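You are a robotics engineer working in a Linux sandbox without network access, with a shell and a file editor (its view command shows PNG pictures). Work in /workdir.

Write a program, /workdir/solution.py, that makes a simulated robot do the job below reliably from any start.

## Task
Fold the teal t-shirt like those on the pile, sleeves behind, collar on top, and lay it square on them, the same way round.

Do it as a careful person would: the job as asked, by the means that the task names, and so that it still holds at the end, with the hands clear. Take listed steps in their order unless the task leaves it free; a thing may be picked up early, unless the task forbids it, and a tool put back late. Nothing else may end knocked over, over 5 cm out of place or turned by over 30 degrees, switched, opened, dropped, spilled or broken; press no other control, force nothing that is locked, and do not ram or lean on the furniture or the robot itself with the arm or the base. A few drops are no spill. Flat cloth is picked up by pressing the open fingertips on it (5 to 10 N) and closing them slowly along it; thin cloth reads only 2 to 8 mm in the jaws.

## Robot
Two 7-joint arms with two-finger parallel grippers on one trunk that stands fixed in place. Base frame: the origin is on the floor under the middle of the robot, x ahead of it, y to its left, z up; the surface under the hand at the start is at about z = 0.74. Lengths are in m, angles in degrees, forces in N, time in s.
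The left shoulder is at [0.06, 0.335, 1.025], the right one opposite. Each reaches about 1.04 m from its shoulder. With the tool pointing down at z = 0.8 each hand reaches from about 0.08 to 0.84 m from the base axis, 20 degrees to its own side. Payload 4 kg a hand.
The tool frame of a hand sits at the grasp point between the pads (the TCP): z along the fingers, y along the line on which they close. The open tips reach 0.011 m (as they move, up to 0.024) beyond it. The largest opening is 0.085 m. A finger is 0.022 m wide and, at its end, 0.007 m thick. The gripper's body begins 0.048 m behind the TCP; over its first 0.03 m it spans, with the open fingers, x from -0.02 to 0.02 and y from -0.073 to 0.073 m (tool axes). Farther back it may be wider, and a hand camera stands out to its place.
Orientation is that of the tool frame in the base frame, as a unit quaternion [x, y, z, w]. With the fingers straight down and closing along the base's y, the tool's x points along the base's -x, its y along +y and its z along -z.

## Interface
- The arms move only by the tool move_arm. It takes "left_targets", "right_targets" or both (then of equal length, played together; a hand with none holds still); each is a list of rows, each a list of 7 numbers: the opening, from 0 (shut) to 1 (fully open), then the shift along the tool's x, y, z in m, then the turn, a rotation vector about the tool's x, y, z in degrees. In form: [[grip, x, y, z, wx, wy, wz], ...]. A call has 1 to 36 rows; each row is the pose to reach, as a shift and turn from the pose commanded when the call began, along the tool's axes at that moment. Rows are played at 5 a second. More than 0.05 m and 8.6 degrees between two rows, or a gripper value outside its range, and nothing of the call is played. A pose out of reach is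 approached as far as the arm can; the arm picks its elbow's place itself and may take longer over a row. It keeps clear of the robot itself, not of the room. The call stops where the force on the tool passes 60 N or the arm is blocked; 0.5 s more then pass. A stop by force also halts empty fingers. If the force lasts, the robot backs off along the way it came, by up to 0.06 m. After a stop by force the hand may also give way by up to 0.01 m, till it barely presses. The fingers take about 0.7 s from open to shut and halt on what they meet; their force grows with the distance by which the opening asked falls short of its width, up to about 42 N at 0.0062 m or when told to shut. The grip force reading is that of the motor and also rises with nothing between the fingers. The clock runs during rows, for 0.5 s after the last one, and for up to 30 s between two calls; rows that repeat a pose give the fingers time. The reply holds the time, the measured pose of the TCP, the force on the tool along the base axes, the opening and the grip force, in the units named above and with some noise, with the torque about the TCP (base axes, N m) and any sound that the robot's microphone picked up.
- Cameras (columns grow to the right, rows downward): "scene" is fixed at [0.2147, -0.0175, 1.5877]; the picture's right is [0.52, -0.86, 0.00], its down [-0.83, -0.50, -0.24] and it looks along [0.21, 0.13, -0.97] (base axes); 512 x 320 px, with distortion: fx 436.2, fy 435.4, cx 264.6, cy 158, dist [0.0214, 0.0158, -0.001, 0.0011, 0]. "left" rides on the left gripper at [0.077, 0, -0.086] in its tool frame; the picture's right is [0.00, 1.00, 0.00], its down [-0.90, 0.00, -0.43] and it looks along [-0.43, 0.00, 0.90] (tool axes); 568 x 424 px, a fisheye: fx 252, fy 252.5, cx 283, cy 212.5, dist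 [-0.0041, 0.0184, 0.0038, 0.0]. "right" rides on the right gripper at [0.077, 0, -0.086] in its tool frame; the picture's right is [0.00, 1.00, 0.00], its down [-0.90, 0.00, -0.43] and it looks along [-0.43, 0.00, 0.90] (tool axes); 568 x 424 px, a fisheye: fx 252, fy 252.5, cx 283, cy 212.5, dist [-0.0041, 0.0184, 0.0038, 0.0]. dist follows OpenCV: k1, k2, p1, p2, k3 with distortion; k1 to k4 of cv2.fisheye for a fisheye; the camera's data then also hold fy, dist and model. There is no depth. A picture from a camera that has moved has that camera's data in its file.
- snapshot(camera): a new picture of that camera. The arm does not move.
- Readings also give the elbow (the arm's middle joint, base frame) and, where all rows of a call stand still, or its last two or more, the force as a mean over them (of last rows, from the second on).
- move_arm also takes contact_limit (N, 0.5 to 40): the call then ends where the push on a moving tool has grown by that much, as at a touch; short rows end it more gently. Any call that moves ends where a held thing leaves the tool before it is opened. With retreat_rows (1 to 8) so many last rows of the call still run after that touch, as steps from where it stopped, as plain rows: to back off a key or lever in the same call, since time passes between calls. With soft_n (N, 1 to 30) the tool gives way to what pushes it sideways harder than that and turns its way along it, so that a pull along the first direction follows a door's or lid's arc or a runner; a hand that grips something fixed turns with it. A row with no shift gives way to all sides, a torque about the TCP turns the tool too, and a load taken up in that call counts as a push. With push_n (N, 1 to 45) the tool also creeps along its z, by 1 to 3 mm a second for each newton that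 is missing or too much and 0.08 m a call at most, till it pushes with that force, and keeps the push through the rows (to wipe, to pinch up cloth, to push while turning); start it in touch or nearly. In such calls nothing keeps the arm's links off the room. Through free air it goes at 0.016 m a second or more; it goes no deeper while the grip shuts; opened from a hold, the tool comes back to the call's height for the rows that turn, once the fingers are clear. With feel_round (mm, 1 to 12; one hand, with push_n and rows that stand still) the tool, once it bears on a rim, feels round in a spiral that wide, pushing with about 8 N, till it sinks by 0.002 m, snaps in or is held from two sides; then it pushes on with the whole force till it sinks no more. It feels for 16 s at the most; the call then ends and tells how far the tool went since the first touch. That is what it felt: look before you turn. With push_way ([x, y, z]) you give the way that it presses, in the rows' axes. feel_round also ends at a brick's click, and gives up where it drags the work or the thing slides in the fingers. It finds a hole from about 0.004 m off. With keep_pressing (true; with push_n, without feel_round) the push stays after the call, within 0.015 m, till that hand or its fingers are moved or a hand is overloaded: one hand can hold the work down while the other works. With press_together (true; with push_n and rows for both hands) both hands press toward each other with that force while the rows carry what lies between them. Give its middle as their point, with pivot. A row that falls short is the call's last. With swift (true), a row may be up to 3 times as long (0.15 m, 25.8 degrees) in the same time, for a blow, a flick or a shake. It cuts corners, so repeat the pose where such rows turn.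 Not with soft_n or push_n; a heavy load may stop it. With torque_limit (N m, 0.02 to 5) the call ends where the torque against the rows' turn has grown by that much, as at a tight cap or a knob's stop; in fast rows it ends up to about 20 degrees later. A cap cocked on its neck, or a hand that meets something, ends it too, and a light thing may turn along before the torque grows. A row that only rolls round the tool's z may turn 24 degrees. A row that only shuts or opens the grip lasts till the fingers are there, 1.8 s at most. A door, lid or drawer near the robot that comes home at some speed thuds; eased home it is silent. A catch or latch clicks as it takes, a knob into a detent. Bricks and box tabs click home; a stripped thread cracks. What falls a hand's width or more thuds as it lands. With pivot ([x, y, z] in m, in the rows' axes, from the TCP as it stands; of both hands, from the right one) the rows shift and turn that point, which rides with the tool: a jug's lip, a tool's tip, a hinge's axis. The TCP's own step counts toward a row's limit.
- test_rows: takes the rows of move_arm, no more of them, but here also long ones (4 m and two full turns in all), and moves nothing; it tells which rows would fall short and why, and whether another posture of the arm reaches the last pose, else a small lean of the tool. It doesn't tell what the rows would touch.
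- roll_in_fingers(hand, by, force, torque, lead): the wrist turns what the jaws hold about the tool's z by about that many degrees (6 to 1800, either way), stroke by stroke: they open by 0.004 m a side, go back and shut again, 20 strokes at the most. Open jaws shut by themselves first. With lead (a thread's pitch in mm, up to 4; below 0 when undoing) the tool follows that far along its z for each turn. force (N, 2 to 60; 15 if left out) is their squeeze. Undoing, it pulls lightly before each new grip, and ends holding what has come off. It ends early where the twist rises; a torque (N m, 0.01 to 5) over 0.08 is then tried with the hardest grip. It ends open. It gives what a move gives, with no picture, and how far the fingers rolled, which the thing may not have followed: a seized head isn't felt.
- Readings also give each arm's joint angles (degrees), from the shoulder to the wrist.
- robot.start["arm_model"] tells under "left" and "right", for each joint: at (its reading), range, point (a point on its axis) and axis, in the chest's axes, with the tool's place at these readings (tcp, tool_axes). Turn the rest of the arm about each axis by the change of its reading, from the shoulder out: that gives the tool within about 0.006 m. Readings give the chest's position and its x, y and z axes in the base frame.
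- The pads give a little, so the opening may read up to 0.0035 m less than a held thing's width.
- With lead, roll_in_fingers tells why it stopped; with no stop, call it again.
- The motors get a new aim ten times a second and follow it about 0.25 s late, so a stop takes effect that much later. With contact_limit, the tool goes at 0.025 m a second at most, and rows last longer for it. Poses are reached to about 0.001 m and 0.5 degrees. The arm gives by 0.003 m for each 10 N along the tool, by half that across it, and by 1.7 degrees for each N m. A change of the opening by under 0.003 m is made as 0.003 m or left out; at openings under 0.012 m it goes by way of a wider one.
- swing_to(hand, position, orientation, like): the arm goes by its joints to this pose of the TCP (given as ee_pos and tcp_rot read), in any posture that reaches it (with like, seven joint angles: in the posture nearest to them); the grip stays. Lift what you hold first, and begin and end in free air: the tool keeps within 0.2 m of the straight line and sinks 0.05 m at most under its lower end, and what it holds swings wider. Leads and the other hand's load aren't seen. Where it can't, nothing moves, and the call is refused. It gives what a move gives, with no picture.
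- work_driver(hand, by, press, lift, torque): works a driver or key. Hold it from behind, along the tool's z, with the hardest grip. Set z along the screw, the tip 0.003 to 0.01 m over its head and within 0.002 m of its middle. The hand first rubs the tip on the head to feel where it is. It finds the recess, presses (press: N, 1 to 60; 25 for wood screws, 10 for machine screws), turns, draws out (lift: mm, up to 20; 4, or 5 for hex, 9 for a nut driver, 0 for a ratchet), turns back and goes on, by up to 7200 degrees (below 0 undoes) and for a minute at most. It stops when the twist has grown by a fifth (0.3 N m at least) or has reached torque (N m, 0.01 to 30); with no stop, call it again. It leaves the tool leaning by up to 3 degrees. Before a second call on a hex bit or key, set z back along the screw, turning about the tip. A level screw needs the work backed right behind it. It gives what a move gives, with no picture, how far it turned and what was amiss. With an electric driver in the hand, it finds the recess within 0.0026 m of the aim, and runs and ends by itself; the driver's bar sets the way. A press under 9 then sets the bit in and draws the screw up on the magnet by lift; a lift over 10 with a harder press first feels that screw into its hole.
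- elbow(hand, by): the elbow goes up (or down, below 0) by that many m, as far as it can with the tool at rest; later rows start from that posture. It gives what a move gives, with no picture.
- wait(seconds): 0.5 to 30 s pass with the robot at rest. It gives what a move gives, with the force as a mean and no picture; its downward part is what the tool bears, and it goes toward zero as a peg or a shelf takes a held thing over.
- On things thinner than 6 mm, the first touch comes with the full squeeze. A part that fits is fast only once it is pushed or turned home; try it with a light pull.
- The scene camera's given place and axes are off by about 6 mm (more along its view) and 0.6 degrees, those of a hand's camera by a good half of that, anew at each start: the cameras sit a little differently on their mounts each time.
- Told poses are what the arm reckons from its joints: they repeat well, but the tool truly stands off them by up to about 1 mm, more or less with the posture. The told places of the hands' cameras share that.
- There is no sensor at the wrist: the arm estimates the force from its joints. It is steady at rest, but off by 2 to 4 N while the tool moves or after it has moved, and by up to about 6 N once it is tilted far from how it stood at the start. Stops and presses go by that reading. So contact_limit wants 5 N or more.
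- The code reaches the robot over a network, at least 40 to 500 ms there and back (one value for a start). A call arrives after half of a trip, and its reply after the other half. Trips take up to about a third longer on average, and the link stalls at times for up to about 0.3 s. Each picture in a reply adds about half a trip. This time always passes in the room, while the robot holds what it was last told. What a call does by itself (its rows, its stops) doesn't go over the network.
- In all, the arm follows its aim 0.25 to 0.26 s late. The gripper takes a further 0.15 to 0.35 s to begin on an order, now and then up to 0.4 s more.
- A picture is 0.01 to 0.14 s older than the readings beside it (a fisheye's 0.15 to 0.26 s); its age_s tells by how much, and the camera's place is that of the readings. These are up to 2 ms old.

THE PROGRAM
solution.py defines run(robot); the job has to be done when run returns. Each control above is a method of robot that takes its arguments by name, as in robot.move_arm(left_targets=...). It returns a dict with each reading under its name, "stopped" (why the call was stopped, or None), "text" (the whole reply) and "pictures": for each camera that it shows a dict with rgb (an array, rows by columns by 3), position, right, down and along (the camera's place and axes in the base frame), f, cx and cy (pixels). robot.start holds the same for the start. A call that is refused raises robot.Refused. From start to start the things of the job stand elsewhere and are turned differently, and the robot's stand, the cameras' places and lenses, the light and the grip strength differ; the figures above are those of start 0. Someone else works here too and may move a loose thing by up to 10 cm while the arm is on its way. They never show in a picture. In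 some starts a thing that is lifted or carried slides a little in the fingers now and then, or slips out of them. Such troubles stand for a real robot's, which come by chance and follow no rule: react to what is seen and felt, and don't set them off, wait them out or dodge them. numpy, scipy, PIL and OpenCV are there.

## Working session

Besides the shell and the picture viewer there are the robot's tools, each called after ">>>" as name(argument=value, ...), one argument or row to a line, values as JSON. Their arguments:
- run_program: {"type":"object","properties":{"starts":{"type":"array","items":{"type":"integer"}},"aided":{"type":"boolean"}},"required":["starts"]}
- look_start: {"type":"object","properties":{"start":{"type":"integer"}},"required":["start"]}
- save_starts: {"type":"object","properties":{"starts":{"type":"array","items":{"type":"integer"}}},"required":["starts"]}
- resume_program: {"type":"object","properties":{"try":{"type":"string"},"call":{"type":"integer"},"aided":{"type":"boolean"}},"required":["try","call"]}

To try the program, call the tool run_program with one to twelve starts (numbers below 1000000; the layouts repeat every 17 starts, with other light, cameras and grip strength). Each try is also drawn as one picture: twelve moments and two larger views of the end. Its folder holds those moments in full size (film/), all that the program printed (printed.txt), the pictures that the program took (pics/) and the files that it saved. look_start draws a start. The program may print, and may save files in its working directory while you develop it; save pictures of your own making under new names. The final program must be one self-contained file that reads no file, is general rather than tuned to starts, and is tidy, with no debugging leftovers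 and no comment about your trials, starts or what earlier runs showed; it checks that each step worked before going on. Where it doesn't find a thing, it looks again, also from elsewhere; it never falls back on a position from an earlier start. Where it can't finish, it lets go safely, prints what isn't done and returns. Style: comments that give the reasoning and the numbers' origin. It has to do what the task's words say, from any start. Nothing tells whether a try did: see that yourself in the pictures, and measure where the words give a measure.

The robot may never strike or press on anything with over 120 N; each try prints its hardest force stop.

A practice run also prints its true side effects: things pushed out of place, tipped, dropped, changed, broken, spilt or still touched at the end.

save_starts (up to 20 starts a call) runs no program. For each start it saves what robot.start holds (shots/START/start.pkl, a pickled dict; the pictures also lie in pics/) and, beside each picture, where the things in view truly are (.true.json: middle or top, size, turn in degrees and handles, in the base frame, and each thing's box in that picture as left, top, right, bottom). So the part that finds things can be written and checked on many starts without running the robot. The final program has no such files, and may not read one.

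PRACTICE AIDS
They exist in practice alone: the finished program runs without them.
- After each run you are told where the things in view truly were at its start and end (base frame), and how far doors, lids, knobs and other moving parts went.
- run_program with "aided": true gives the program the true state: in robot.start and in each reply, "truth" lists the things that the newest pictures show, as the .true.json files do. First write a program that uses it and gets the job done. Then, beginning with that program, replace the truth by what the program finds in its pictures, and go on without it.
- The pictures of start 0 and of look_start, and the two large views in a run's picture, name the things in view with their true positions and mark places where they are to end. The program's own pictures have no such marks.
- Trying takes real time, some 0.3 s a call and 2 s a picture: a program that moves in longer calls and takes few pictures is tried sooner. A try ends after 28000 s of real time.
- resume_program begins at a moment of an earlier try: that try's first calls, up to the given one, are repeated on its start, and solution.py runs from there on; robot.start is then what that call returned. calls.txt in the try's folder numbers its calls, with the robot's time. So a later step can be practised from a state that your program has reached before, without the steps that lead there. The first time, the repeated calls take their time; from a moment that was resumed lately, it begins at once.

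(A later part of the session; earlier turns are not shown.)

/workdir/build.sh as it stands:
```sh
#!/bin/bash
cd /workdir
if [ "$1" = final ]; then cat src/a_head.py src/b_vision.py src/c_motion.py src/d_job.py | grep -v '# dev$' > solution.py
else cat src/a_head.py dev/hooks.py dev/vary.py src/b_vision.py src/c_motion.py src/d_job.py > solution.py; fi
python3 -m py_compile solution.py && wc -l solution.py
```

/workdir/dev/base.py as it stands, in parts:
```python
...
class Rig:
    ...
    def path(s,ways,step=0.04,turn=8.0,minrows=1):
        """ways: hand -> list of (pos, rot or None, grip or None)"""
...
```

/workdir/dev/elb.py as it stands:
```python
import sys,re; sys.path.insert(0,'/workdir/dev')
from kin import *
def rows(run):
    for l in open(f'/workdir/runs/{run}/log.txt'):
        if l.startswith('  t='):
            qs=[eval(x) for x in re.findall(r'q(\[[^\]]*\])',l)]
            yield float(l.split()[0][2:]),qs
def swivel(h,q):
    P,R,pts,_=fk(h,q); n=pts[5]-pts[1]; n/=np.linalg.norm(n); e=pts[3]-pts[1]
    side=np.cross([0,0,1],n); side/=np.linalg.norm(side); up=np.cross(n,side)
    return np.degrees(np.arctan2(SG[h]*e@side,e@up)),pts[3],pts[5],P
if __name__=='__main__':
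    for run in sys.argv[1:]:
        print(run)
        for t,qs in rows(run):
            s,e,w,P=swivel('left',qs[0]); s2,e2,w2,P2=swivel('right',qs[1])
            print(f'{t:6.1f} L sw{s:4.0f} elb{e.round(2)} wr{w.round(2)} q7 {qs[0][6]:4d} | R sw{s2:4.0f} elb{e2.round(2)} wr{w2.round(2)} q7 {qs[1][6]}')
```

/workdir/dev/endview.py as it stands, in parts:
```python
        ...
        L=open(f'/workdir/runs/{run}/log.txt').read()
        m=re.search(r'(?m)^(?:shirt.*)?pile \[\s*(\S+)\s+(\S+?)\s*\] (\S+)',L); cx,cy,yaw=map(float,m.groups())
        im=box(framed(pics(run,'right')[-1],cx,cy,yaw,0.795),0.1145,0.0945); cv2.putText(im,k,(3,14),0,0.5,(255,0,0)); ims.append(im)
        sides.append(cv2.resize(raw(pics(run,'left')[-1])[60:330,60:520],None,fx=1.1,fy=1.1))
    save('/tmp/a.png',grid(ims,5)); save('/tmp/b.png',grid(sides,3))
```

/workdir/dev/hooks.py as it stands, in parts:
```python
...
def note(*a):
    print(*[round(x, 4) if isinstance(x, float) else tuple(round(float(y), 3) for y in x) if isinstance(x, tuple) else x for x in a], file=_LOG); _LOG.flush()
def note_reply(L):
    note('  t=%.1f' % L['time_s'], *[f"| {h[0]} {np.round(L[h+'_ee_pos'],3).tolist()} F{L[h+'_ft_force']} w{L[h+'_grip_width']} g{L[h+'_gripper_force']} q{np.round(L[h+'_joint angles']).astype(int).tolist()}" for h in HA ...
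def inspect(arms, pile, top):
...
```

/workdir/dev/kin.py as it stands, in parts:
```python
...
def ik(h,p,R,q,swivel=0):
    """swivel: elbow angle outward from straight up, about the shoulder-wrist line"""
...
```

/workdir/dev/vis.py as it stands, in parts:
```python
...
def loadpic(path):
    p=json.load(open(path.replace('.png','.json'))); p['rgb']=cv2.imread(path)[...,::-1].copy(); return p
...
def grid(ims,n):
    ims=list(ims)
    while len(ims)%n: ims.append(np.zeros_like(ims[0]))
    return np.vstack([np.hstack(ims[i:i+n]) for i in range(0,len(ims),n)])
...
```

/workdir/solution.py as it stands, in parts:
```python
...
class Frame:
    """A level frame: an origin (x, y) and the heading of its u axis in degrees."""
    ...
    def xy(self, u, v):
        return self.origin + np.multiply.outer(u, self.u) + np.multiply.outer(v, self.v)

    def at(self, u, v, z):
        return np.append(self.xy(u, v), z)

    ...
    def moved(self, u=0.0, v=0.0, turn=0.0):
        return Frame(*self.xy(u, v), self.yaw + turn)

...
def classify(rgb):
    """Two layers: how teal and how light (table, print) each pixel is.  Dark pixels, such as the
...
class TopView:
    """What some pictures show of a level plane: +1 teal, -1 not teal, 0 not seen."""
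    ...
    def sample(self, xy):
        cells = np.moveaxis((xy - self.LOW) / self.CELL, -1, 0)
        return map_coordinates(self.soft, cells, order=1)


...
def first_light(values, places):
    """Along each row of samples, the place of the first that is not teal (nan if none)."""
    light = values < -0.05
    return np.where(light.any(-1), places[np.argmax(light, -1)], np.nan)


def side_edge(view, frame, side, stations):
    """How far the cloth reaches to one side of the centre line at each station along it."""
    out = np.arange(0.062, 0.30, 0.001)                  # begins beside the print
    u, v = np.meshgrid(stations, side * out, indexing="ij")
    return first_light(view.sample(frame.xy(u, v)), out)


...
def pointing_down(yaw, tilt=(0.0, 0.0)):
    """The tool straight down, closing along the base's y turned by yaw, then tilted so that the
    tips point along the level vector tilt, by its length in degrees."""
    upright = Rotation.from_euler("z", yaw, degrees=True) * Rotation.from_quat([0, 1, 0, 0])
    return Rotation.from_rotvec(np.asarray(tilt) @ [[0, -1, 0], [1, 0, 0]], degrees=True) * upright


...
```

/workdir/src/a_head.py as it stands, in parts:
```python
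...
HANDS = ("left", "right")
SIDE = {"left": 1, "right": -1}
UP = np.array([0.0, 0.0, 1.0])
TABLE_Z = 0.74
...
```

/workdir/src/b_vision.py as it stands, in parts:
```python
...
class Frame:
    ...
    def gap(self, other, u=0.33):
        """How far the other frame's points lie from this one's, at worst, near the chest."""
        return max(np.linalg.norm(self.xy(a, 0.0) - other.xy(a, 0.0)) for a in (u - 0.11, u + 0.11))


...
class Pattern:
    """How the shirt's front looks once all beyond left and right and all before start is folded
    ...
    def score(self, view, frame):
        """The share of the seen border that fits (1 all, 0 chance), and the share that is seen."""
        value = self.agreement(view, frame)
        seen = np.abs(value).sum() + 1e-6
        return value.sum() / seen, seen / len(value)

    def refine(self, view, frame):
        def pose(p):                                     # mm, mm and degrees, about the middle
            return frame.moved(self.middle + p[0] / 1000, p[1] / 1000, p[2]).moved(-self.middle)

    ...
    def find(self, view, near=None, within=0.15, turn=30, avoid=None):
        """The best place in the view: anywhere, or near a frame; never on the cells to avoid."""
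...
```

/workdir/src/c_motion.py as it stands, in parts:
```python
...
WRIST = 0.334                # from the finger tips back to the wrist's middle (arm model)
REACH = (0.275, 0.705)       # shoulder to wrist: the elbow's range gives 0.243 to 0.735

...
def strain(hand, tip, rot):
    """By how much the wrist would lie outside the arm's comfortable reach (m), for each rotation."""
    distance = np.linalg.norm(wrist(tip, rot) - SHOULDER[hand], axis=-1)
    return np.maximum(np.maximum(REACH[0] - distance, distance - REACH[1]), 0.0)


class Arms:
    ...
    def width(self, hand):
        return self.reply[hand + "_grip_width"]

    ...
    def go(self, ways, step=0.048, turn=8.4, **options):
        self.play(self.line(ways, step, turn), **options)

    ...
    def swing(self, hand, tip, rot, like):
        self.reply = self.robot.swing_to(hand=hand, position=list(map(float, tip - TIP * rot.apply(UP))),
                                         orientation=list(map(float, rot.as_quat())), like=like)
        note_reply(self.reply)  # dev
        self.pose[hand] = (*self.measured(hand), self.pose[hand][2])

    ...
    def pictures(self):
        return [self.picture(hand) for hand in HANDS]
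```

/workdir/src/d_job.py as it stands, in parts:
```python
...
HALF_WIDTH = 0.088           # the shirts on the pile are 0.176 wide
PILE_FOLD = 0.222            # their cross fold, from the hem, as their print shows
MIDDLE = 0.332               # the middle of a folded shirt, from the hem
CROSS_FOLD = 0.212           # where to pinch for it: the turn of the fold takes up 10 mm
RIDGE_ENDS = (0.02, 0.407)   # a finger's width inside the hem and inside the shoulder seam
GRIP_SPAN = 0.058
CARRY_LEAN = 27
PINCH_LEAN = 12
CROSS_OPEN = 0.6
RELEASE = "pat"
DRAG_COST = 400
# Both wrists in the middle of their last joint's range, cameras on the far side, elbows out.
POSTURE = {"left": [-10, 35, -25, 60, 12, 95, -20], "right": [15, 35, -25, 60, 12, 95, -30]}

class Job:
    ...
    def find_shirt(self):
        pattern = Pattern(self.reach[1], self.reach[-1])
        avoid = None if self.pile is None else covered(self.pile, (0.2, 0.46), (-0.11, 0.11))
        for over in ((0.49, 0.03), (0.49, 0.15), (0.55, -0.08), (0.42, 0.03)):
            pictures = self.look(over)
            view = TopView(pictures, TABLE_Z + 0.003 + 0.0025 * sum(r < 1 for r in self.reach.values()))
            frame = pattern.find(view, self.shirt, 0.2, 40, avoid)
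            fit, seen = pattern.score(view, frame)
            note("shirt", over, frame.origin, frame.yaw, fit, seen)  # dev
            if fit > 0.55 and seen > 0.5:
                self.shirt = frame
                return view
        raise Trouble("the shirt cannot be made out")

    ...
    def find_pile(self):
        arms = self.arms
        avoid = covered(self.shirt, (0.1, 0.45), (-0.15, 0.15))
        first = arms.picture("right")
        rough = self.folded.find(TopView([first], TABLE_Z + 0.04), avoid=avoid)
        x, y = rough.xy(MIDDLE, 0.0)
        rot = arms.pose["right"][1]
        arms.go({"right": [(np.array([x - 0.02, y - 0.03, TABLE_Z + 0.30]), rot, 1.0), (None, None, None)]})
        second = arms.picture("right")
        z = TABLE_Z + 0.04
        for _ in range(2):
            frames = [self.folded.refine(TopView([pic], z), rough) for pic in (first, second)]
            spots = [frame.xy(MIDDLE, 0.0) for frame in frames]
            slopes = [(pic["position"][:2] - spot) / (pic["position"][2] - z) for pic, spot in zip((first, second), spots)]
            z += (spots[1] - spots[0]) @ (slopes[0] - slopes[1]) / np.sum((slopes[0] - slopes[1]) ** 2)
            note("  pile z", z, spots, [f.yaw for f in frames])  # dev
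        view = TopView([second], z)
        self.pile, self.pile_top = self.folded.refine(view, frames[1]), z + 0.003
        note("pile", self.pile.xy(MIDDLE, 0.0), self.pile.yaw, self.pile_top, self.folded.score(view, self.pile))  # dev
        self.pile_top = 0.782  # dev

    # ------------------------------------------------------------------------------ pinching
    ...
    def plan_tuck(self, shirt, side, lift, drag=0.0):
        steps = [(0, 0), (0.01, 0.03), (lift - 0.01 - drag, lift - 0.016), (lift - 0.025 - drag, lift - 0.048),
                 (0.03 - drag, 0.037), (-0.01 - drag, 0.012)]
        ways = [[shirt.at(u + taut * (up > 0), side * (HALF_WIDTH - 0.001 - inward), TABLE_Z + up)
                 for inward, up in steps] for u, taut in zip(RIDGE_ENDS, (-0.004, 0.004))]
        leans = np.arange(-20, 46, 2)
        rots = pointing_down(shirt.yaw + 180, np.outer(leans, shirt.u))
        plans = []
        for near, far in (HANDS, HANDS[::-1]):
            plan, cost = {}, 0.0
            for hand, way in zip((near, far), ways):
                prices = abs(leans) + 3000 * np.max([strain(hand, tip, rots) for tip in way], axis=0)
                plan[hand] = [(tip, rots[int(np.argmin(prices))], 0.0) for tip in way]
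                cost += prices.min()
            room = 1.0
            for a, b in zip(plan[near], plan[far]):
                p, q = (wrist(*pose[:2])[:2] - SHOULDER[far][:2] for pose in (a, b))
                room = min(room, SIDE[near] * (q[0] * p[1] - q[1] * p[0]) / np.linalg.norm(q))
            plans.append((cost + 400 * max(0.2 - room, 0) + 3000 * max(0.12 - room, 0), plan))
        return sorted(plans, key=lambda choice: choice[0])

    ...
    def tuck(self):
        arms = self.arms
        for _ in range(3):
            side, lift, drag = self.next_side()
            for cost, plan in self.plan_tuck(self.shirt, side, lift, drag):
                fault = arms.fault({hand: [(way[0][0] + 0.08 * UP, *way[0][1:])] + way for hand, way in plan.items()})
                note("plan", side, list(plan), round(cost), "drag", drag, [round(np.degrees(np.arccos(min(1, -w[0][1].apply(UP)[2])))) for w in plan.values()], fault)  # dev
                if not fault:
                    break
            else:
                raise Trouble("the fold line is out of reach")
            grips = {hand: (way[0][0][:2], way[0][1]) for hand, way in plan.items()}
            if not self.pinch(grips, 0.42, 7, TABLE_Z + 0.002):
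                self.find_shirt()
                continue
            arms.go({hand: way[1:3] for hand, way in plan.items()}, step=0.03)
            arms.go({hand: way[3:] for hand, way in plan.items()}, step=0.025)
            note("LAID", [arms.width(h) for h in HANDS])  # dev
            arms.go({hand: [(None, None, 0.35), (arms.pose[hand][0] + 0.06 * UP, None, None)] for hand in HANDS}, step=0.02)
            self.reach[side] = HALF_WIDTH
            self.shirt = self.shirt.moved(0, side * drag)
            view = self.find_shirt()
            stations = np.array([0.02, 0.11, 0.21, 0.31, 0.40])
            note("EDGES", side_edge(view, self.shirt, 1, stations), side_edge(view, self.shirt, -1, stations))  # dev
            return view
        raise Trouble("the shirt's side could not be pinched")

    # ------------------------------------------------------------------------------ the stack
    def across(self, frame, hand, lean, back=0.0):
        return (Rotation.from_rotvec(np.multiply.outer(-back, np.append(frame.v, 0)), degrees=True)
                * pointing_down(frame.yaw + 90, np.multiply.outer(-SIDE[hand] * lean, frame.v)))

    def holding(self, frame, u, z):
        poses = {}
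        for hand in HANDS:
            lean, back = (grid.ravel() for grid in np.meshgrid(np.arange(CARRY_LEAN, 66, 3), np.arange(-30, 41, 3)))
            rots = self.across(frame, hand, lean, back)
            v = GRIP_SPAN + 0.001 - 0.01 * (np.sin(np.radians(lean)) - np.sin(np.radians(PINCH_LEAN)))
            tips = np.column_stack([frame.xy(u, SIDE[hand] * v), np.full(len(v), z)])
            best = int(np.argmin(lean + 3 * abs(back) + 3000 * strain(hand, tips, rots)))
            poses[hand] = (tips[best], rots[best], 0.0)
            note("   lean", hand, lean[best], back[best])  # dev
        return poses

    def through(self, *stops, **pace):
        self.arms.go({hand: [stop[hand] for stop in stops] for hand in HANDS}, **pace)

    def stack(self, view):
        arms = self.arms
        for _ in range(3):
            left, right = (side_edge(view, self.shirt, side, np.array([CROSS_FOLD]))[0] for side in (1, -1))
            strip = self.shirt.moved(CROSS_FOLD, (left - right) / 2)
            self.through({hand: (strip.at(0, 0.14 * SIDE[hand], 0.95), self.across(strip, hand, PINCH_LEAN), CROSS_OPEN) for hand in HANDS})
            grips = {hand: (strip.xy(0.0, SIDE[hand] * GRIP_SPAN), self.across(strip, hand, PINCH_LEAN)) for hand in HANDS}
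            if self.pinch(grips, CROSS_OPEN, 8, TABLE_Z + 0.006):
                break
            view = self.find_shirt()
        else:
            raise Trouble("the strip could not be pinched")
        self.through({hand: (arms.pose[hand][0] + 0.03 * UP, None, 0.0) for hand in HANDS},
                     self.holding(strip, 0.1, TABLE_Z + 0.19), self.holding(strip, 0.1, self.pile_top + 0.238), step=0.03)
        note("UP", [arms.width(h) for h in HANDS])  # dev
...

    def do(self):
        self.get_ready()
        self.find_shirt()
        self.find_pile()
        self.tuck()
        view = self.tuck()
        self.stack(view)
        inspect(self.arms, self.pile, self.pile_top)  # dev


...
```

View /tmp/a.png

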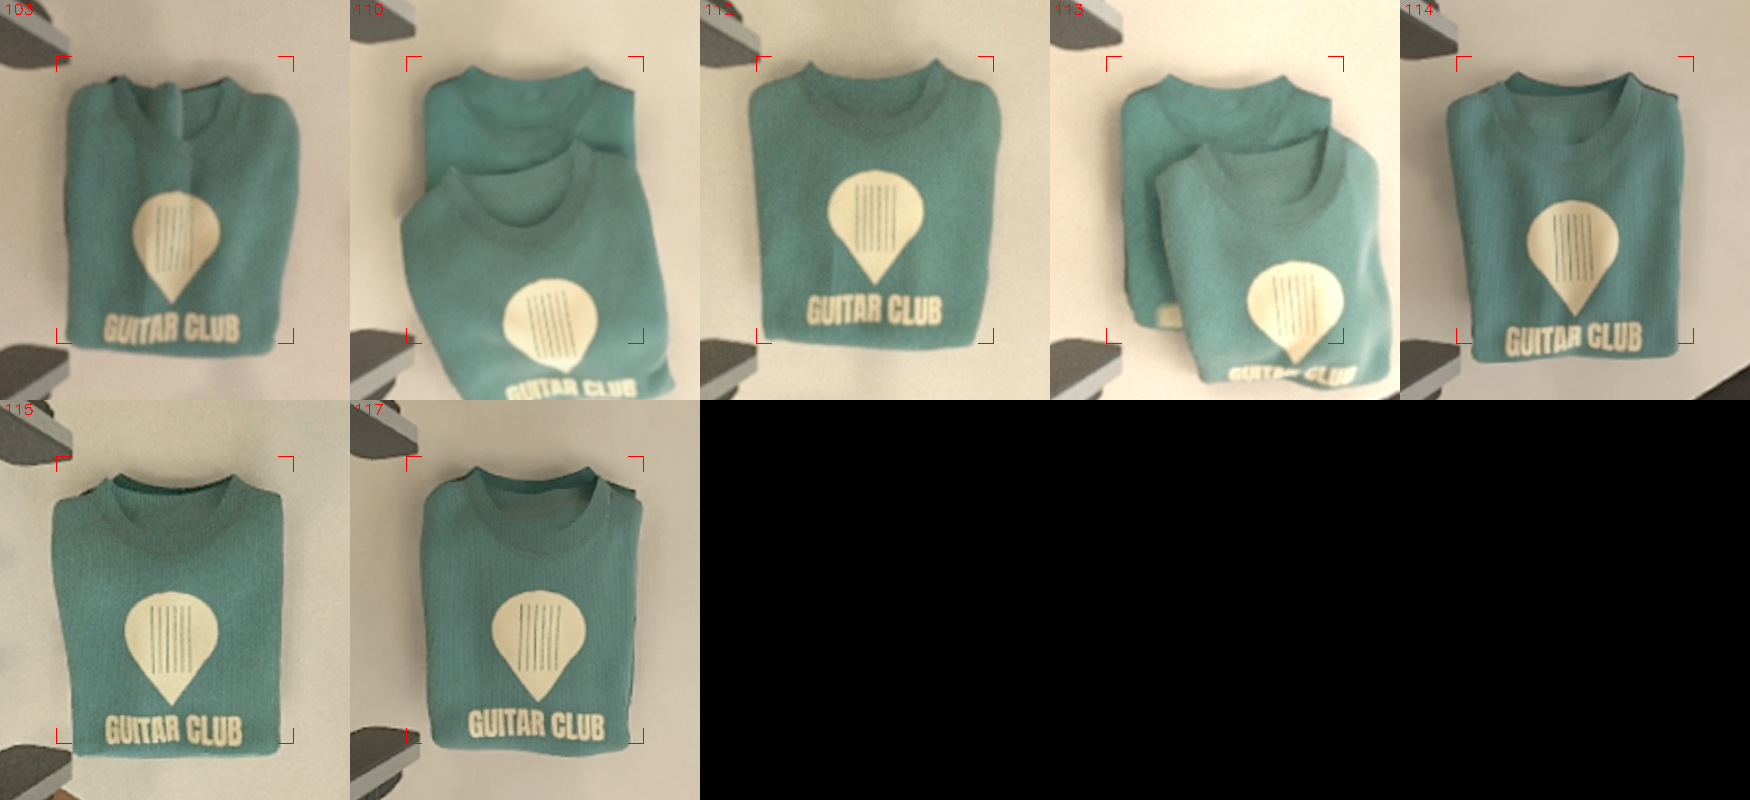

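```bash
cd /workdir; cat > /tmp/t.py <<'EOF'
import sys; sys.path.insert(0,'/workdir/dev')
from elb import *
import os; os.chdir('/tmp'); sys.path.insert(0,'/workdir')
import solution as S
np.set_printoptions(precision=2,suppress=True,linewidth=200)
for h,y,q0 in (('left',0.18,[-10,35,-25,60,12,95,-20]),('right',-0.12,[15,35,-25,60,12,95,-30])):
    R=S.pointing_down(180,(4,0)); p=np.array([0.51,y,1.10])-0.024*R.apply([0,0,1])
    for sw in (0,8,12,16): print(h,sw,*ik(h,p,R,q0,sw))
for yaw,y in ((0,0.03),(28,0.05),(7,0.12),(0,-0.05)):
    f=S.Frame(0.49,y,yaw); R=S.pointing_down(yaw+90,-12*f.v); p=f.at(0,0.11,0.95)-0.024*R.apply([0,0,1])
    for sw in (-6,0): print(yaw,y,sw,*ik('left',p,R,[10,25,0,90,0,65,60],sw))
# pile outline
from vis import loadpic
import glob,json
for k in (103,110,112,113,114,115,117):
    L=open(f'/workdir/runs/007_start{k}/log.txt').read()
    cx,cy,yaw=map(float,re.search(r'(?m)^pile \[\s*(\S+)\s+(\S+?)\s*\] (\S+)',L).groups())
    p=loadpic(sorted(glob.glob(f'/workdir/runs/007_start{k}/pics/*right.png'))[3]); p['class']=S.classify(p['rgb'])
    v=S.TopView([p],0.773); f=S.Frame(cx,cy,yaw).moved(-0.332); st=np.array([0.24,0.3,0.35,0.40])
    out=np.arange(0.06,0.2,0.001)
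    ends=[S.first_light(v.sample(f.xy(*np.meshgrid(0.332+s*out,np.array(vs)))),out) for s,vs in ((1,[-0.075,-0.05,0,0.05,0.075]),(-1,[-0.068,0.068]))]
    print(k,p['position'],1000*S.side_edge(v,f,1,st),1000*S.side_edge(v,f,-1,st),1000*ends[0],1000*ends[1])
EOF
python3 /tmp/t.py
```

```text
left 0 [ 20.    19.12   1.23  69.04   0.89  88.07 -18.83] 1.0824162554601396e-07 [0.19 0.29 1.42]
left 8 [  8.74  20.14 -16.39  68.55   7.2   88.42 -23.96] 1.8369853644692315e-09 [0.2  0.31 1.42]
left 12 [  3.76  21.03 -24.58  68.33  10.37  88.79 -26.49] 9.805167401395969e-11 [0.21 0.33 1.42]
left 16 [ -0.66  22.14 -32.21  68.15  13.54  89.3  -28.98] 2.3090918066515087e-11 [0.22 0.34 1.42]
right 0 [ 26.83  22.58   1.32  63.91   1.22  89.91 -25.59] 1.3397499359912853e-10 [ 0.21 -0.26  1.41]
right 8 [ 17.76  23.43 -14.18  63.48   7.62  90.27 -30.38] 2.0117713495117722e-07 [ 0.22 -0.28  1.41]
right 12 [ 13.63  24.19 -21.55  63.28  10.84  90.64 -32.74] 2.2674294247737592e-08 [ 0.23 -0.3   1.41]
right 16 [  9.87  25.13 -28.56  63.11  14.05  91.14 -35.08] 2.7272461511351764e-08 [ 0.23 -0.31  1.41]
0 0.03 -6 [ 25.77  22.95  14.61  93.32 -19.54  63.15  86.31] 3.539971364624692e-07 [0.21 0.26 1.41]
0 0.03 0 [ 16.32  22.83   1.15  92.94 -13.68  61.73  80.99] 6.286526367700623e-08 [0.22 0.29 1.41]
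28 0.05 -6 [ 37.89  13.28  22.95 107.9  -17.41  52.68  55.88] 6.704618971120624e-09 [0.14 0.27 1.43]
28 0.05 0 [ 20.15  13.04   1.19 107.3  -10.81  51.33  49.16] 4.280395751177224e-07 [0.15 0.3  1.43]
7 0.12 -6 [ 17.45  18.44  17.41 100.34 -19.74  61.78  91.43] 9.752287866149345e-11 [0.19 0.29 1.42]
7 0.12 0 [  5.18  18.28   1.16  99.89 -14.02  60.25  85.75] 1.5721868251716842e-12 [0.19 0.32 1.42]
0 -0.05 -6 [ 33.54  26.37  13.12  87.71 -19.01  63.22  76.18] 1.7321001002934544e-06 [0.22 0.23 1.4 ]
0 -0.05 0 [ 25.62  26.28   1.16  87.37 -12.96  61.91  71.08] 1.0283745860428795e-06 [0.23 0.25 1.4 ]
103 [0.5423, -0.3951, 1.1542] [80. 87. 88. 90.] [86. 89. 91. 90.] [ 93. 108. 103. 112. 100.] [106. 105.]
110 [0.4888, -0.446, 1.1552] [82. 88. 90. 91.] [87. 90. 93. 92.] [ 95. 109. 105. 113. 103.] [108. 107.]
112 [0.5484, -0.3959, 1.1544] [80. 86. 88. 89.] [86. 89. 91. 90.] [ 94. 109. 105. 112. 100.] [106. 105.]
113 [0.478, -0.3899, 1.155] [81. 88. 91. 92.] [88. 91. 92. 91.] [ 94. 109. 102. 113. 100.] [107. 106.]
114 [0.4707, -0.4082, 1.1559] [81. 90. 95. 97.] [87. 91. 92. 91.] [ 95. 110. 103. 113. 101.] [107. 107.]
115 [0.5103, -0.3543, 1.1555] [81. 86. 89. 90.] [88. 90. 92. 92.] [ 97. 111. 105. 110.  98.] [107. 106.]
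117 [0.4959, -0.3649, 1.1549] [79. 86. 88. 90.] [86. 89. 92. 91.] [ 94. 109. 105. 113. 102.] [105. 104.]
```

```bash
cd /workdir; python3 - <<'EOF'
p='src/c_motion.py'; s=open(p).read()
s=s.replace("REACH = (0.275, 0.705) ","REACH = (0.275, 0.715) ")
open(p,'w').write(s)
p='src/d_job.py'; s=open(p).read()
s=s.replace("CROSS_FOLD = 0.212 ","CROSS_FOLD = 0.215 ")
s=s.replace('RELEASE = "pat"\n','PULL = 0.001\nRIDGE_V = (0.090, 0.085)\nSWEEP = 0\n')
s=s.replace('''POSTURE = {"left": [-10, 35, -25, 60, 12, 95, -20], "right": [15, 35, -25, 60, 12, 95, -30]}''',
'''POSTURE = {"left": [4, 21, -25, 68, 10, 89, -26], "right": [12, 25, -25, 63, 12, 91, -34]}
ELBOW_IN = [26, 22, 14, 95, -19, 61, 80]''')
s=s.replace("((0.49, 0.03), (0.49, 0.15), (0.55, -0.08), (0.42, 0.03))","((0.49, 0.03), (0.56, 0.08), (0.52, -0.08), (0.42, 0.03))")
s=s.replace('''side * (HALF_WIDTH - 0.001 - inward), TABLE_Z + up)
                 for inward, up in steps] for u, taut in zip(RIDGE_ENDS, (-0.004, 0.004))]''','''side * (v - inward), TABLE_Z + up)
                 for inward, up in steps] for u, v, taut in zip(RIDGE_ENDS, RIDGE_V, (-0.004, 0.004))]''')
s=s.replace('''z + 0.003
        note("pile"''','''z + 0.010
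        note("pile"''').replace("        self.pile_top = 0.782  # dev\n","")
s=s.replace("v = GRIP_SPAN + 0.001 -","v = GRIP_SPAN + PULL -")
s=s.replace("np.arange(CARRY_LEAN, 66, 3), np.arange(-30, 41, 3)","np.arange(CARRY_LEAN, 66, 1.5), np.arange(-30, 41, 1.5)")
s=s.replace("lean + 3 * abs(back) + 3000 * strain(hand, tips, rots)","(lean - CARRY_LEAN) ** 2 + 2 * back ** 2 + 1e5 * strain(hand, tips, rots)")
s=s.replace('''            self.through({hand: (strip.at(0, 0.14 * SIDE[hand], 0.95), self.across(strip, hand, PINCH_LEAN), CROSS_OPEN) for hand in HANDS})
''','''            ready = {hand: (strip.at(0, 0.11 * SIDE[hand], 0.95), self.across(strip, hand, PINCH_LEAN), CROSS_OPEN) for hand in HANDS}
            arms.swing("left", *ready["left"][:2], ELBOW_IN)
            self.through(ready)
''')
a=s.index("        for _ in range(3):\n            target = "); b=s.index("    def do(self):")
s=s[:a]+'''        for _ in range(3):
            self.through(self.holding(self.pile.moved(MIDDLE), 0.14, top + 0.238), step=0.03, turn=6)
            note("OVER", [arms.width(h) for h in HANDS])  # dev
            view = TopView(arms.pictures(), top - 0.008)
            seen = pattern.find(view, self.pile, 0.15, 30)
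            note("pile again", seen.xy(MIDDLE, 0.0), seen.yaw, seen.gap(self.pile), pattern.score(view, seen), pattern.score(view, self.pile))  # dev
            if seen.gap(self.pile) < 0.02:
                break
            self.pile = seen
        middle = (seen.xy(MIDDLE, 0.0) + self.pile.xy(MIDDLE, 0.0)) / 2
        target = Frame(*middle, (seen.yaw + self.pile.yaw) / 2)
        self.pile = target.moved(-MIDDLE)
        note("TARGET", target.origin, target.yaw)  # dev
        self.through(*(self.holding(target, u, top + up) for u, up in ((0.133, 0.208), (0.038, 0.128))), step=0.02)
        view = TopView(arms.pictures(), top - 0.008)  # dev
        near = Pattern(HALF_WIDTH, HALF_WIDTH, PILE_FOLD, hidden=0.30)  # dev
        note("MIDLAY", near.score(view, self.pile), near.refine(view, self.pile).gap(self.pile))  # dev
        self.through(*(self.holding(target, u, top + up) for u, up in ((-0.052, 0.048), (-0.087, 0.015))), step=0.02)
        note("DOWN", [arms.width(h) for h in HANDS])  # dev
        ahead = np.append(target.u, 0)
        steps = [[(0, 0, 0.22), (-0.008, 0.004, 0.4), (-0.04, 0.008, 0.4), (-0.04, 0.06, 0.4)],
                 [(0, 0, 0.3), (-0.01, 0.004, 0.5), (-0.055, 0.008, 0.5), (-0.055, 0.06, 0.5)]][SWEEP]
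        arms.go({hand: [(arms.pose[hand][0] + u * ahead + up * UP, None, g) for u, up, g in steps] for hand in HANDS}, step=0.01)

'''+s[b:]
open(p,'w').write(s)
p='dev/hooks.py'; s=open(p).read()
s=s.replace('''L['stopped'] or '',''','''"E%.2f" % L['left_elbow'][1], L['stopped'] or '',''')
open(p,'w').write(s)
p='dev/endview.py'; s=open(p).read()
s=s.replace(r"(?m)^(?:shirt.*)?pile \[",r"(?m)^TARGET \[").replace("0.1145,0.0945","0.11,0.09")
open(p,'w').write(s)
EOF
cat > dev/vary.py <<'EOF'
VARY = {'GRIP_SPAN PINCH_LEAN': [(0.058, 12), (0.066, 8)], 'CARRY_LEAN': [22, 28], 'CROSS_OPEN': [0.6, 0.7], 'PULL': [0.001, 0.005], 'SWEEP': [0, 1]}
EOF
./build.sh
```

```text
595 solution.py
```

>>> run_program(
  starts=[119,120,121,122,123,124,125,126,127,128,130,135],
)

```text
start 119: the program ran to its end; ended at 117 s after 51 calls; force stops 0; side effects: none; picture: runs/008_start119/film.png
truly, at the start (base frame, m): teal t-shirt middle [0.493, -0.006, 0.742], its own corners (two of the hem, then the upper outer ends) [[0.247, 0.138, 0.742], [0.278, -0.193, 0.742], [0.63, -0.247, 0.743], [0.584, 0.255, 0.743]], the middle of its top edge [0.695, 0.012, 0.742], 100% lying open; folded teal t-shirt middle [0.411, -0.357, 0.771], turned -62.0 degrees; folded teal t-shirt middle [0.418, -0.352, 0.75], turned -65.0 degrees
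truly, at the end (base frame, m): teal t-shirt middle [0.402, -0.358, 0.795], its own corners (two of the hem, then the upper outer ends) [[0.464, -0.276, 0.787], [0.493, -0.333, 0.797], [0.429, -0.319, 0.786], [0.461, -0.382, 0.797]], the middle of its top edge [0.495, -0.303, 0.784], 27% lying open; folded teal t-shirt middle [0.411, -0.357, 0.771], turned -62.0 degrees; folded teal t-shirt middle [0.418, -0.352, 0.75], turned -65.0 degrees

start 120: the program ran to its end; ended at 122 s after 51 calls; force stops 0; side effects: none; picture: runs/008_start120/film.png
truly, at the start (base frame, m): teal t-shirt middle [0.524, 0.147, 0.742], its own corners (two of the hem, then the upper outer ends) [[0.289, 0.309, 0.742], [0.296, -0.024, 0.742], [0.644, -0.103, 0.743], [0.634, 0.402, 0.743]], the middle of its top edge [0.727, 0.151, 0.742], 100% lying open; folded teal t-shirt middle [0.495, -0.373, 0.771], turned -105.0 degrees; folded teal t-shirt middle [0.504, -0.373, 0.75], turned -107.0 degrees
truly, at the end (base frame, m): teal t-shirt middle [0.48, -0.367, 0.796], its own corners (two of the hem, then the upper outer ends) [[0.566, -0.353, 0.791], [0.563, -0.405, 0.791], [0.523, -0.372, 0.796], [0.5, -0.427, 0.803]], the middle of its top edge [0.59, -0.397, 0.783], 28% lying open; folded teal t-shirt middle [0.495, -0.373, 0.771], turned -105.0 degrees; folded teal t-shirt middle [0.504, -0.373, 0.75], turned -107.0 degrees; duster middle [0.36, -0.609, 0.761], its own corners [[0.443, -0.545, 0.746], [0.435, -0.634, 0.741], [0.361, -0.695, 0.741], [0.356, -0.546, 0.768]], 24% lying open

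start 121: the program ran to its end; ended at 135 s after 51 calls; force stops 0; side effects: none; picture: runs/008_start121/film.png
truly, at the start (base frame, m): teal t-shirt middle [0.509, 0.065, 0.742], its own corners (two of the hem, then the upper outer ends) [[0.288, 0.245, 0.742], [0.268, -0.087, 0.742], [0.608, -0.194, 0.743], [0.639, 0.309, 0.743]], the middle of its top edge [0.712, 0.052, 0.742], 100% lying open; folded teal t-shirt middle [0.401, -0.438, 0.771], turned -80.0 degrees; folded teal t-shirt middle [0.412, -0.426, 0.75], turned -83.0 degrees
truly, at the end (base frame, m): teal t-shirt middle [0.372, -0.44, 0.797], its own corners (two of the hem, then the upper outer ends) [[0.472, -0.351, 0.786], [0.439, -0.475, 0.806], [0.435, -0.416, 0.798], [0.418, -0.43, 0.791]], the middle of its top edge [0.466, -0.426, 0.786], 27% lying open; folded teal t-shirt middle [0.412, -0.426, 0.75], turned -83.0 degrees; folded teal t-shirt middle [0.401, -0.438, 0.771], turned -80.0 degrees; duster middle [0.36, -0.709, 0.761], its own corners [[0.443, -0.645, 0.746], [0.435, -0.734, 0.741], [0.361, -0.795, 0.741], [0.356, -0.646, 0.768]], 24% lying open

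start 122: the program ran to its end; ended at 116 s after 51 calls; force stops 0; side effects: none; picture: runs/008_start122/film.png
truly, at the start (base frame, m): teal t-shirt middle [0.499, 0.023, 0.742], its own corners (two of the hem, then the upper outer ends) [[0.282, 0.208, 0.742], [0.255, -0.124, 0.742], [0.593, -0.238, 0.743], [0.632, 0.264, 0.742]], the middle of its top edge [0.701, 0.006, 0.742], 100% lying open; folded teal t-shirt middle [0.429, -0.441, 0.771], turned -93.0 degrees; folded teal t-shirt middle [0.439, -0.441, 0.75], turned -95.0 degrees
truly, at the end (base frame, m): teal t-shirt middle [0.415, -0.436, 0.797], its own corners (two of the hem, then the upper outer ends) [[0.49, -0.424, 0.791], [0.475, -0.461, 0.788], [0.461, -0.392, 0.804], [0.46, -0.443, 0.79]], the middle of its top edge [0.527, -0.441, 0.783], 27% lying open; folded teal t-shirt middle [0.439, -0.441, 0.75], turned -95.0 degrees; folded teal t-shirt middle [0.429, -0.441, 0.771], turned -93.0 degrees; duster middle [0.36, -0.709, 0.761], its own corners [[0.444, -0.645, 0.746], [0.436, -0.734, 0.741], [0.361, -0.795, 0.741], [0.356, -0.646, 0.768]], 24% lying open

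start 123: the program ran to its end; ended at 126 s after 51 calls; force stops 0; side effects: none; picture: runs/008_start123/film.png
truly, at the start (base frame, m): teal t-shirt middle [0.535, 0.048, 0.742], its own corners (two of the hem, then the upper outer ends) [[0.252, 0.089, 0.742], [0.406, -0.206, 0.742], [0.752, -0.123, 0.743], [0.52, 0.325, 0.743]], the middle of its top edge [0.715, 0.141, 0.742], 100% lying open; folded teal t-shirt middle [0.436, -0.436, 0.771], turned -78.0 degrees; folded teal t-shirt middle [0.446, -0.424, 0.75], turned -80.0 degrees
truly, at the end (base frame, m): teal t-shirt middle [0.427, -0.438, 0.798], its own corners (two of the hem, then the upper outer ends) [[0.512, -0.361, 0.788], [0.506, -0.431, 0.794], [0.47, -0.42, 0.786], [0.475, -0.478, 0.803]], the middle of its top edge [0.537, -0.405, 0.783], 27% lying open; folded teal t-shirt middle [0.446, -0.424, 0.75], turned -80.0 degrees; folded teal t-shirt middle [0.436, -0.436, 0.771], turned -78.0 degrees; duster middle [0.36, -0.709, 0.761], its own corners [[0.443, -0.645, 0.746], [0.435, -0.734, 0.741], [0.361, -0.795, 0.741], [0.356, -0.646, 0.768]], 24% lying open

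start 124: the program ran to its end; ended at 119 s after 51 calls; force stops 0; side effects: none; picture: runs/008_start124/film.png
truly, at the start (base frame, m): teal t-shirt middle [0.476, 0.061, 0.742], its own corners (two of the hem, then the upper outer ends) [[0.22, 0.188, 0.742], [0.275, -0.141, 0.742], [0.629, -0.169, 0.742], [0.548, 0.329, 0.743]], the middle of its top edge [0.676, 0.094, 0.742], 100% lying open; folded teal t-shirt middle [0.423, -0.407, 0.771], turned -114.0 degrees; folded teal t-shirt middle [0.432, -0.403, 0.75], turned -116.0 degrees
truly, at the end (base frame, m): teal t-shirt middle [0.412, -0.402, 0.796], its own corners (two of the hem, then the upper outer ends) [[0.509, -0.413, 0.786], [0.487, -0.485, 0.789], [0.434, -0.412, 0.795], [0.43, -0.455, 0.796]], the middle of its top edge [0.512, -0.443, 0.784], 27% lying open; folded teal t-shirt middle [0.432, -0.403, 0.75], turned -116.0 degrees; folded teal t-shirt middle [0.423, -0.407, 0.771], turned -114.0 degrees; duster middle [0.36, -0.709, 0.761], its own corners [[0.444, -0.645, 0.746], [0.436, -0.734, 0.741], [0.361, -0.795, 0.741], [0.356, -0.646, 0.768]], 24% lying open

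start 125: the program ran to its end; ended at 133 s after 51 calls; force stops 0; side effects: none; picture: runs/008_start125/film.png
truly, at the start (base frame, m): teal t-shirt middle [0.504, -0.009, 0.742], its own corners (two of the hem, then the upper outer ends) [[0.279, 0.165, 0.742], [0.267, -0.167, 0.742], [0.61, -0.265, 0.743], [0.628, 0.239, 0.743]], the middle of its top edge [0.707, -0.016, 0.742], 100% lying open; folded teal t-shirt middle [0.474, -0.461, 0.771], turned -71.0 degrees; folded teal t-shirt middle [0.483, -0.451, 0.75], turned -73.0 degrees
truly, at the end (base frame, m): teal t-shirt middle [0.459, -0.464, 0.797], its own corners (two of the hem, then the upper outer ends) [[0.532, -0.391, 0.793], [0.538, -0.449, 0.796], [0.505, -0.446, 0.787], [0.513, -0.504, 0.804]], the middle of its top edge [0.568, -0.42, 0.783], 27% lying open; folded teal t-shirt middle [0.483, -0.451, 0.75], turned -73.0 degrees; folded teal t-shirt middle [0.474, -0.461, 0.771], turned -71.0 degrees; duster middle [0.36, -0.709, 0.761], its own corners [[0.443, -0.645, 0.746], [0.435, -0.734, 0.741], [0.361, -0.795, 0.741], [0.356, -0.646, 0.768]], 24% lying open

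start 126: the program ran to its end; ended at 142 s after 51 calls; force stops 0; side effects: none; picture: runs/008_start126/film.png
truly, at the start (base frame, m): teal t-shirt middle [0.483, 0.043, 0.742], its own corners (two of the hem, then the upper outer ends) [[0.248, 0.204, 0.742], [0.255, -0.129, 0.742], [0.604, -0.206, 0.743], [0.592, 0.298, 0.743]], the middle of its top edge [0.686, 0.048, 0.742], 100% lying open; folded teal t-shirt middle [0.413, -0.462, 0.771], turned -102.0 degrees; folded teal t-shirt middle [0.423, -0.464, 0.75], turned -104.0 degrees
truly, at the end (base frame, m): teal t-shirt middle [0.391, -0.453, 0.797], its own corners (two of the hem, then the upper outer ends) [[0.481, -0.453, 0.783], [0.481, -0.51, 0.788], [0.433, -0.408, 0.807], [0.438, -0.45, 0.788]], the middle of its top edge [0.494, -0.475, 0.796], 26% lying open; folded teal t-shirt middle [0.413, -0.462, 0.771], turned -102.0 degrees; folded teal t-shirt middle [0.423, -0.464, 0.75], turned -104.0 degrees; duster middle [0.36, -0.709, 0.761], its own corners [[0.443, -0.645, 0.746], [0.435, -0.734, 0.741], [0.361, -0.795, 0.741], [0.356, -0.646, 0.768]], 24% lying open

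start 127: the program ran to its end; ended at 121 s after 51 calls; force stops 0; side effects: none; picture: runs/008_start127/film.png
truly, at the start (base frame, m): teal t-shirt middle [0.466, 0.043, 0.742], its own corners (two of the hem, then the upper outer ends) [[0.211, 0.172, 0.742], [0.263, -0.157, 0.742], [0.617, -0.188, 0.743], [0.54, 0.31, 0.743]], the middle of its top edge [0.666, 0.075, 0.742], 100% lying open; folded teal t-shirt middle [0.439, -0.426, 0.771], turned -88.0 degrees; folded teal t-shirt middle [0.449, -0.421, 0.75], turned -90.0 degrees
truly, at the end (base frame, m): teal t-shirt middle [0.43, -0.423, 0.795], its own corners (two of the hem, then the upper outer ends) [[0.528, -0.385, 0.786], [0.525, -0.437, 0.791], [0.473, -0.418, 0.791], [0.471, -0.466, 0.802]], the middle of its top edge [0.54, -0.413, 0.783], 28% lying open; folded teal t-shirt middle [0.439, -0.426, 0.771], turned -88.0 degrees; folded teal t-shirt middle [0.449, -0.421, 0.75], turned -90.0 degrees; duster middle [0.36, -0.709, 0.761], its own corners [[0.444, -0.645, 0.746], [0.436, -0.734, 0.741], [0.361, -0.795, 0.741], [0.356, -0.646, 0.768]], 24% lying open

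start 128: the program ran to its end; ended at 129 s after 51 calls; force stops 0; side effects: none; picture: runs/008_start128/film.png
truly, at the start (base frame, m): teal t-shirt middle [0.479, 0.047, 0.742], its own corners (two of the hem, then the upper outer ends) [[0.215, 0.155, 0.742], [0.293, -0.168, 0.742], [0.649, -0.171, 0.743], [0.532, 0.32, 0.743]], the middle of its top edge [0.676, 0.095, 0.742], 100% lying open; folded teal t-shirt middle [0.361, -0.436, 0.771], turned -75.0 degrees; folded teal t-shirt middle [0.371, -0.424, 0.75], turned -77.0 degrees
truly, at the end (base frame, m): teal t-shirt middle [0.353, -0.442, 0.795], its own corners (two of the hem, then the upper outer ends) [[0.449, -0.366, 0.786], [0.47, -0.458, 0.787], [0.397, -0.444, 0.791], [0.391, -0.481, 0.795]], the middle of its top edge [0.455, -0.421, 0.788], 27% lying open; folded teal t-shirt middle [0.371, -0.424, 0.75], turned -77.0 degrees; folded teal t-shirt middle [0.361, -0.437, 0.771], turned -75.0 degrees; duster middle [0.36, -0.709, 0.761], its own corners [[0.443, -0.645, 0.746], [0.435, -0.734, 0.741], [0.361, -0.795, 0.741], [0.356, -0.646, 0.768]], 24% lying open

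start 130: the program ran to its end; ended at 124 s after 51 calls; force stops 0; side effects: none; picture: runs/008_start130/film.png
truly, at the start (base frame, m): teal t-shirt middle [0.512, 0.011, 0.742], its own corners (two of the hem, then the upper outer ends) [[0.235, 0.078, 0.742], [0.36, -0.23, 0.742], [0.713, -0.179, 0.743], [0.523, 0.288, 0.743]], the middle of its top edge [0.7, 0.088, 0.742], 100% lying open; folded teal t-shirt middle [0.427, -0.363, 0.771], turned -116.0 degrees; folded teal t-shirt middle [0.436, -0.359, 0.75], turned -119.0 degrees
truly, at the end (base frame, m): teal t-shirt middle [0.42, -0.358, 0.794], its own corners (two of the hem, then the upper outer ends) [[0.544, -0.364, 0.788], [0.492, -0.419, 0.797], [0.461, -0.381, 0.787], [0.445, -0.402, 0.807]], the middle of its top edge [0.52, -0.402, 0.788], 29% lying open; folded teal t-shirt middle [0.436, -0.359, 0.75], turned -119.0 degrees; folded teal t-shirt middle [0.427, -0.363, 0.771], turned -116.0 degrees

start 135: the program ran to its end; ended at 116 s after 51 calls; force stops 0; side effects: none; picture: runs/008_start135/film.png
truly, at the start (base frame, m): teal t-shirt middle [0.504, 0.066, 0.742], its own corners (two of the hem, then the upper outer ends) [[0.269, 0.228, 0.742], [0.276, -0.105, 0.742], [0.624, -0.184, 0.743], [0.614, 0.321, 0.743]], the middle of its top edge [0.707, 0.07, 0.742], 100% lying open; folded teal t-shirt middle [0.389, -0.362, 0.771], turned -92.0 degrees; folded teal t-shirt middle [0.399, -0.361, 0.75], turned -95.0 degrees
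truly, at the end (base frame, m): teal t-shirt middle [0.377, -0.36, 0.795], its own corners (two of the hem, then the upper outer ends) [[0.467, -0.321, 0.792], [0.48, -0.438, 0.787], [0.415, -0.31, 0.803], [0.419, -0.359, 0.794]], the middle of its top edge [0.486, -0.373, 0.783], 28% lying open; folded teal t-shirt middle [0.389, -0.362, 0.771], turned -92.0 degrees; folded teal t-shirt middle [0.399, -0.361, 0.75], turned -95.0 degrees
```

```bash
cd /workdir; cat > dev/summ.py <<'EOF'
import sys,re,glob,os
b=sys.argv[1]
for d in sorted(glob.glob(f'/workdir/runs/{b}_start*'),key=lambda d:int(d.split('start')[1])):
    L=open(d+'/log.txt').read(); g=lambda p:re.findall(r'(?m)^'+p+r' ?(.*)$',L)
    mm=lambda s:'/'.join(f'{1000*float(x):.1f}' for x in re.findall(r'0\.00?\d+|0\.0(?!\d)',s))
    v=eval(g('VARY')[0]) if g('VARY') else {}
    E=max(map(float,re.findall(r' E(-?[\d.]+)',L)))
    ed=re.findall(r'[\d.]+|nan',g('EDGES')[-1]) if g('EDGES') else []
    W=[round(1000*(float(a)+float(c))) if 'nan' not in (a,c) else -1 for a,c in zip(ed[:5],ed[5:])]
    leans=re.findall(r'lean left (\S+) (\S+)',L)
    print(d.split('start')[1],list(v.values()),'E',E,'W',W,'P',[mm(x) for x in g('PINCH')],'UP',[mm(x) for x in g('UP')+g('DOWN')],'lean',max([(float(a),float(c)) for a,c in leans],default=0),'top',[x.split()[-3] for x in g(r'pile \[')],'mid',g('MIDLAY'))
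EOF
python3 dev/summ.py 008;  python3 dev/endview.py 008 119 120 121 122 123 124 125 126 127 128 130 135; python3 - <<'EOF'
import re
p='/workdir/dev/endview.py'; s=open(p).read()
s=s.replace("grid(ims,5)","grid(ims,4 if len(ims)>10 else 5)")
open(p,'w').write(s)
EOF
python3 dev/endview.py 008 119 120 121 122 123 124 125 126 127 128 130 135
```

```text
119 [0.066, 8, 22, 0.6, 0.001, 0] E 0.33 W [177, 178, 177, 175, 172] P ['4.4/6.5', '4.4/5.2', '8.1/8.8'] UP ['8.1/8.8', '8.1/8.3'] lean (22.0, 0.0) top ['0.7853'] mid ['(0.865, 0.624) 0.0028']
120 [0.066, 8, 22, 0.6, 0.001, 1] E 0.33 W [176, 178, 178, 174, 173] P ['4.0/4.0', '4.4/3.6', '6.4/6.8'] UP ['6.4/6.8', '5.2/6.8'] lean (41.5, 28.5) top ['0.7794'] mid ['(0.787, 0.822) 0.0044']
121 [0.058, 12, 22, 0.7, 0.005, 1] E 0.33 W [183, 180, 179, 176, 174] P ['5.2/4.4', '4.4/4.0', '7.6/7.6'] UP ['7.6/7.2', '7.2/7.2'] lean (32.5, 3.0) top ['0.7795'] mid ['(0.755, 0.723) 0.0056']
122 [0.066, 8, 28, 0.7, 0.005, 1] E 0.35 W [170, 175, 174, 174, 177] P ['5.3/5.3', '5.6/4.3', '7.2/7.2'] UP ['7.2/6.7', '7.2/6.7'] lean (47.5, 9.0) top ['0.787'] mid ['(0.843, 0.803) 0.0027']
123 [0.066, 8, 28, 0.6, 0.001, 1] E 0.32 W [194, 187, 180, 176, 173] P ['2.9/3.2', '3.2/3.5', '6.7/7.7'] UP ['6.7/6.7', '6.7/6.7'] lean (37.0, 3.0) top ['0.7861'] mid ['(0.806, 0.746) 0.0043']
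124 [0.058, 12, 28, 0.7, 0.005, 1] E 0.33 W [187, 183, 181, 179, 178] P ['4.3/3.6', '5.0/4.3', '7.9/8.3'] UP ['7.3/7.3', '7.3/7.3'] lean (41.5, 34.5) top ['0.7908'] mid ['(0.837, 0.703) 0.0037']
125 [0.066, 8, 28, 0.7, 0.001, 1] E 0.32 W [187, 182, 179, 175, 172] P ['4.9/4.9', '4.9/5.6', '7.9/7.6'] UP ['7.2/7.2', '7.2/7.2'] lean (40.0, 0.0) top ['0.7837'] mid ['(0.763, 0.805) 0.0066']
126 [0.058, 12, 22, 0.7, 0.001, 0] E 0.33 W [186, 182, 180, 176, 176] P ['4.5/3.2', '4.8/4.8', '6.7/6.7'] UP ['6.4/6.4', '6.7/6.4'] lean (46.0, 25.5) top ['0.7753'] mid ['(0.838, 0.7) 0.0032']
127 [0.058, 12, 22, 0.6, 0.005, 0] E 0.35 W [179, 178, 179, 176, 174] P ['6.1/5.1', '4.7/3.2', '7.6/7.6'] UP ['7.6/7.6', '7.6/7.6'] lean (41.5, 9.0) top ['0.7859'] mid ['(0.798, 0.822) 0.0032']
128 [0.066, 8, 22, 0.6, 0.005, 1] E 0.33 W [181, 178, 179, 177, 180] P ['4.6/5.3', '5.3/4.9', '8.4/7.7'] UP ['8.4/7.7', '8.4/8.0'] lean (26.5, 0.0) top ['0.7816'] mid ['(0.866, 0.785) 0.0018']
130 [0.066, 8, 28, 0.7, 0.005, 0] E 0.32 W [191, 188, 187, 179, 173] P ['4.0/4.0', '4.3/4.3', '8.4/7.1'] UP ['7.7/7.1', '7.7/7.1'] lean (38.5, 28.5) top ['0.7803'] mid ['(0.816, 0.802) 0.003']
135 [0.066, 8, 22, 0.6, 0.005, 0] E 0.42 W [186, 182, 181, 181, 178] P ['6.5/5.6', '6.0/4.1', '8.0/6.8/0.0'] UP ['7.7/6.8', '7.7/6.8'] lean (29.5, 4.5) top ['0.7846'] mid ['(0.852, 0.801) 0.0036']
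```

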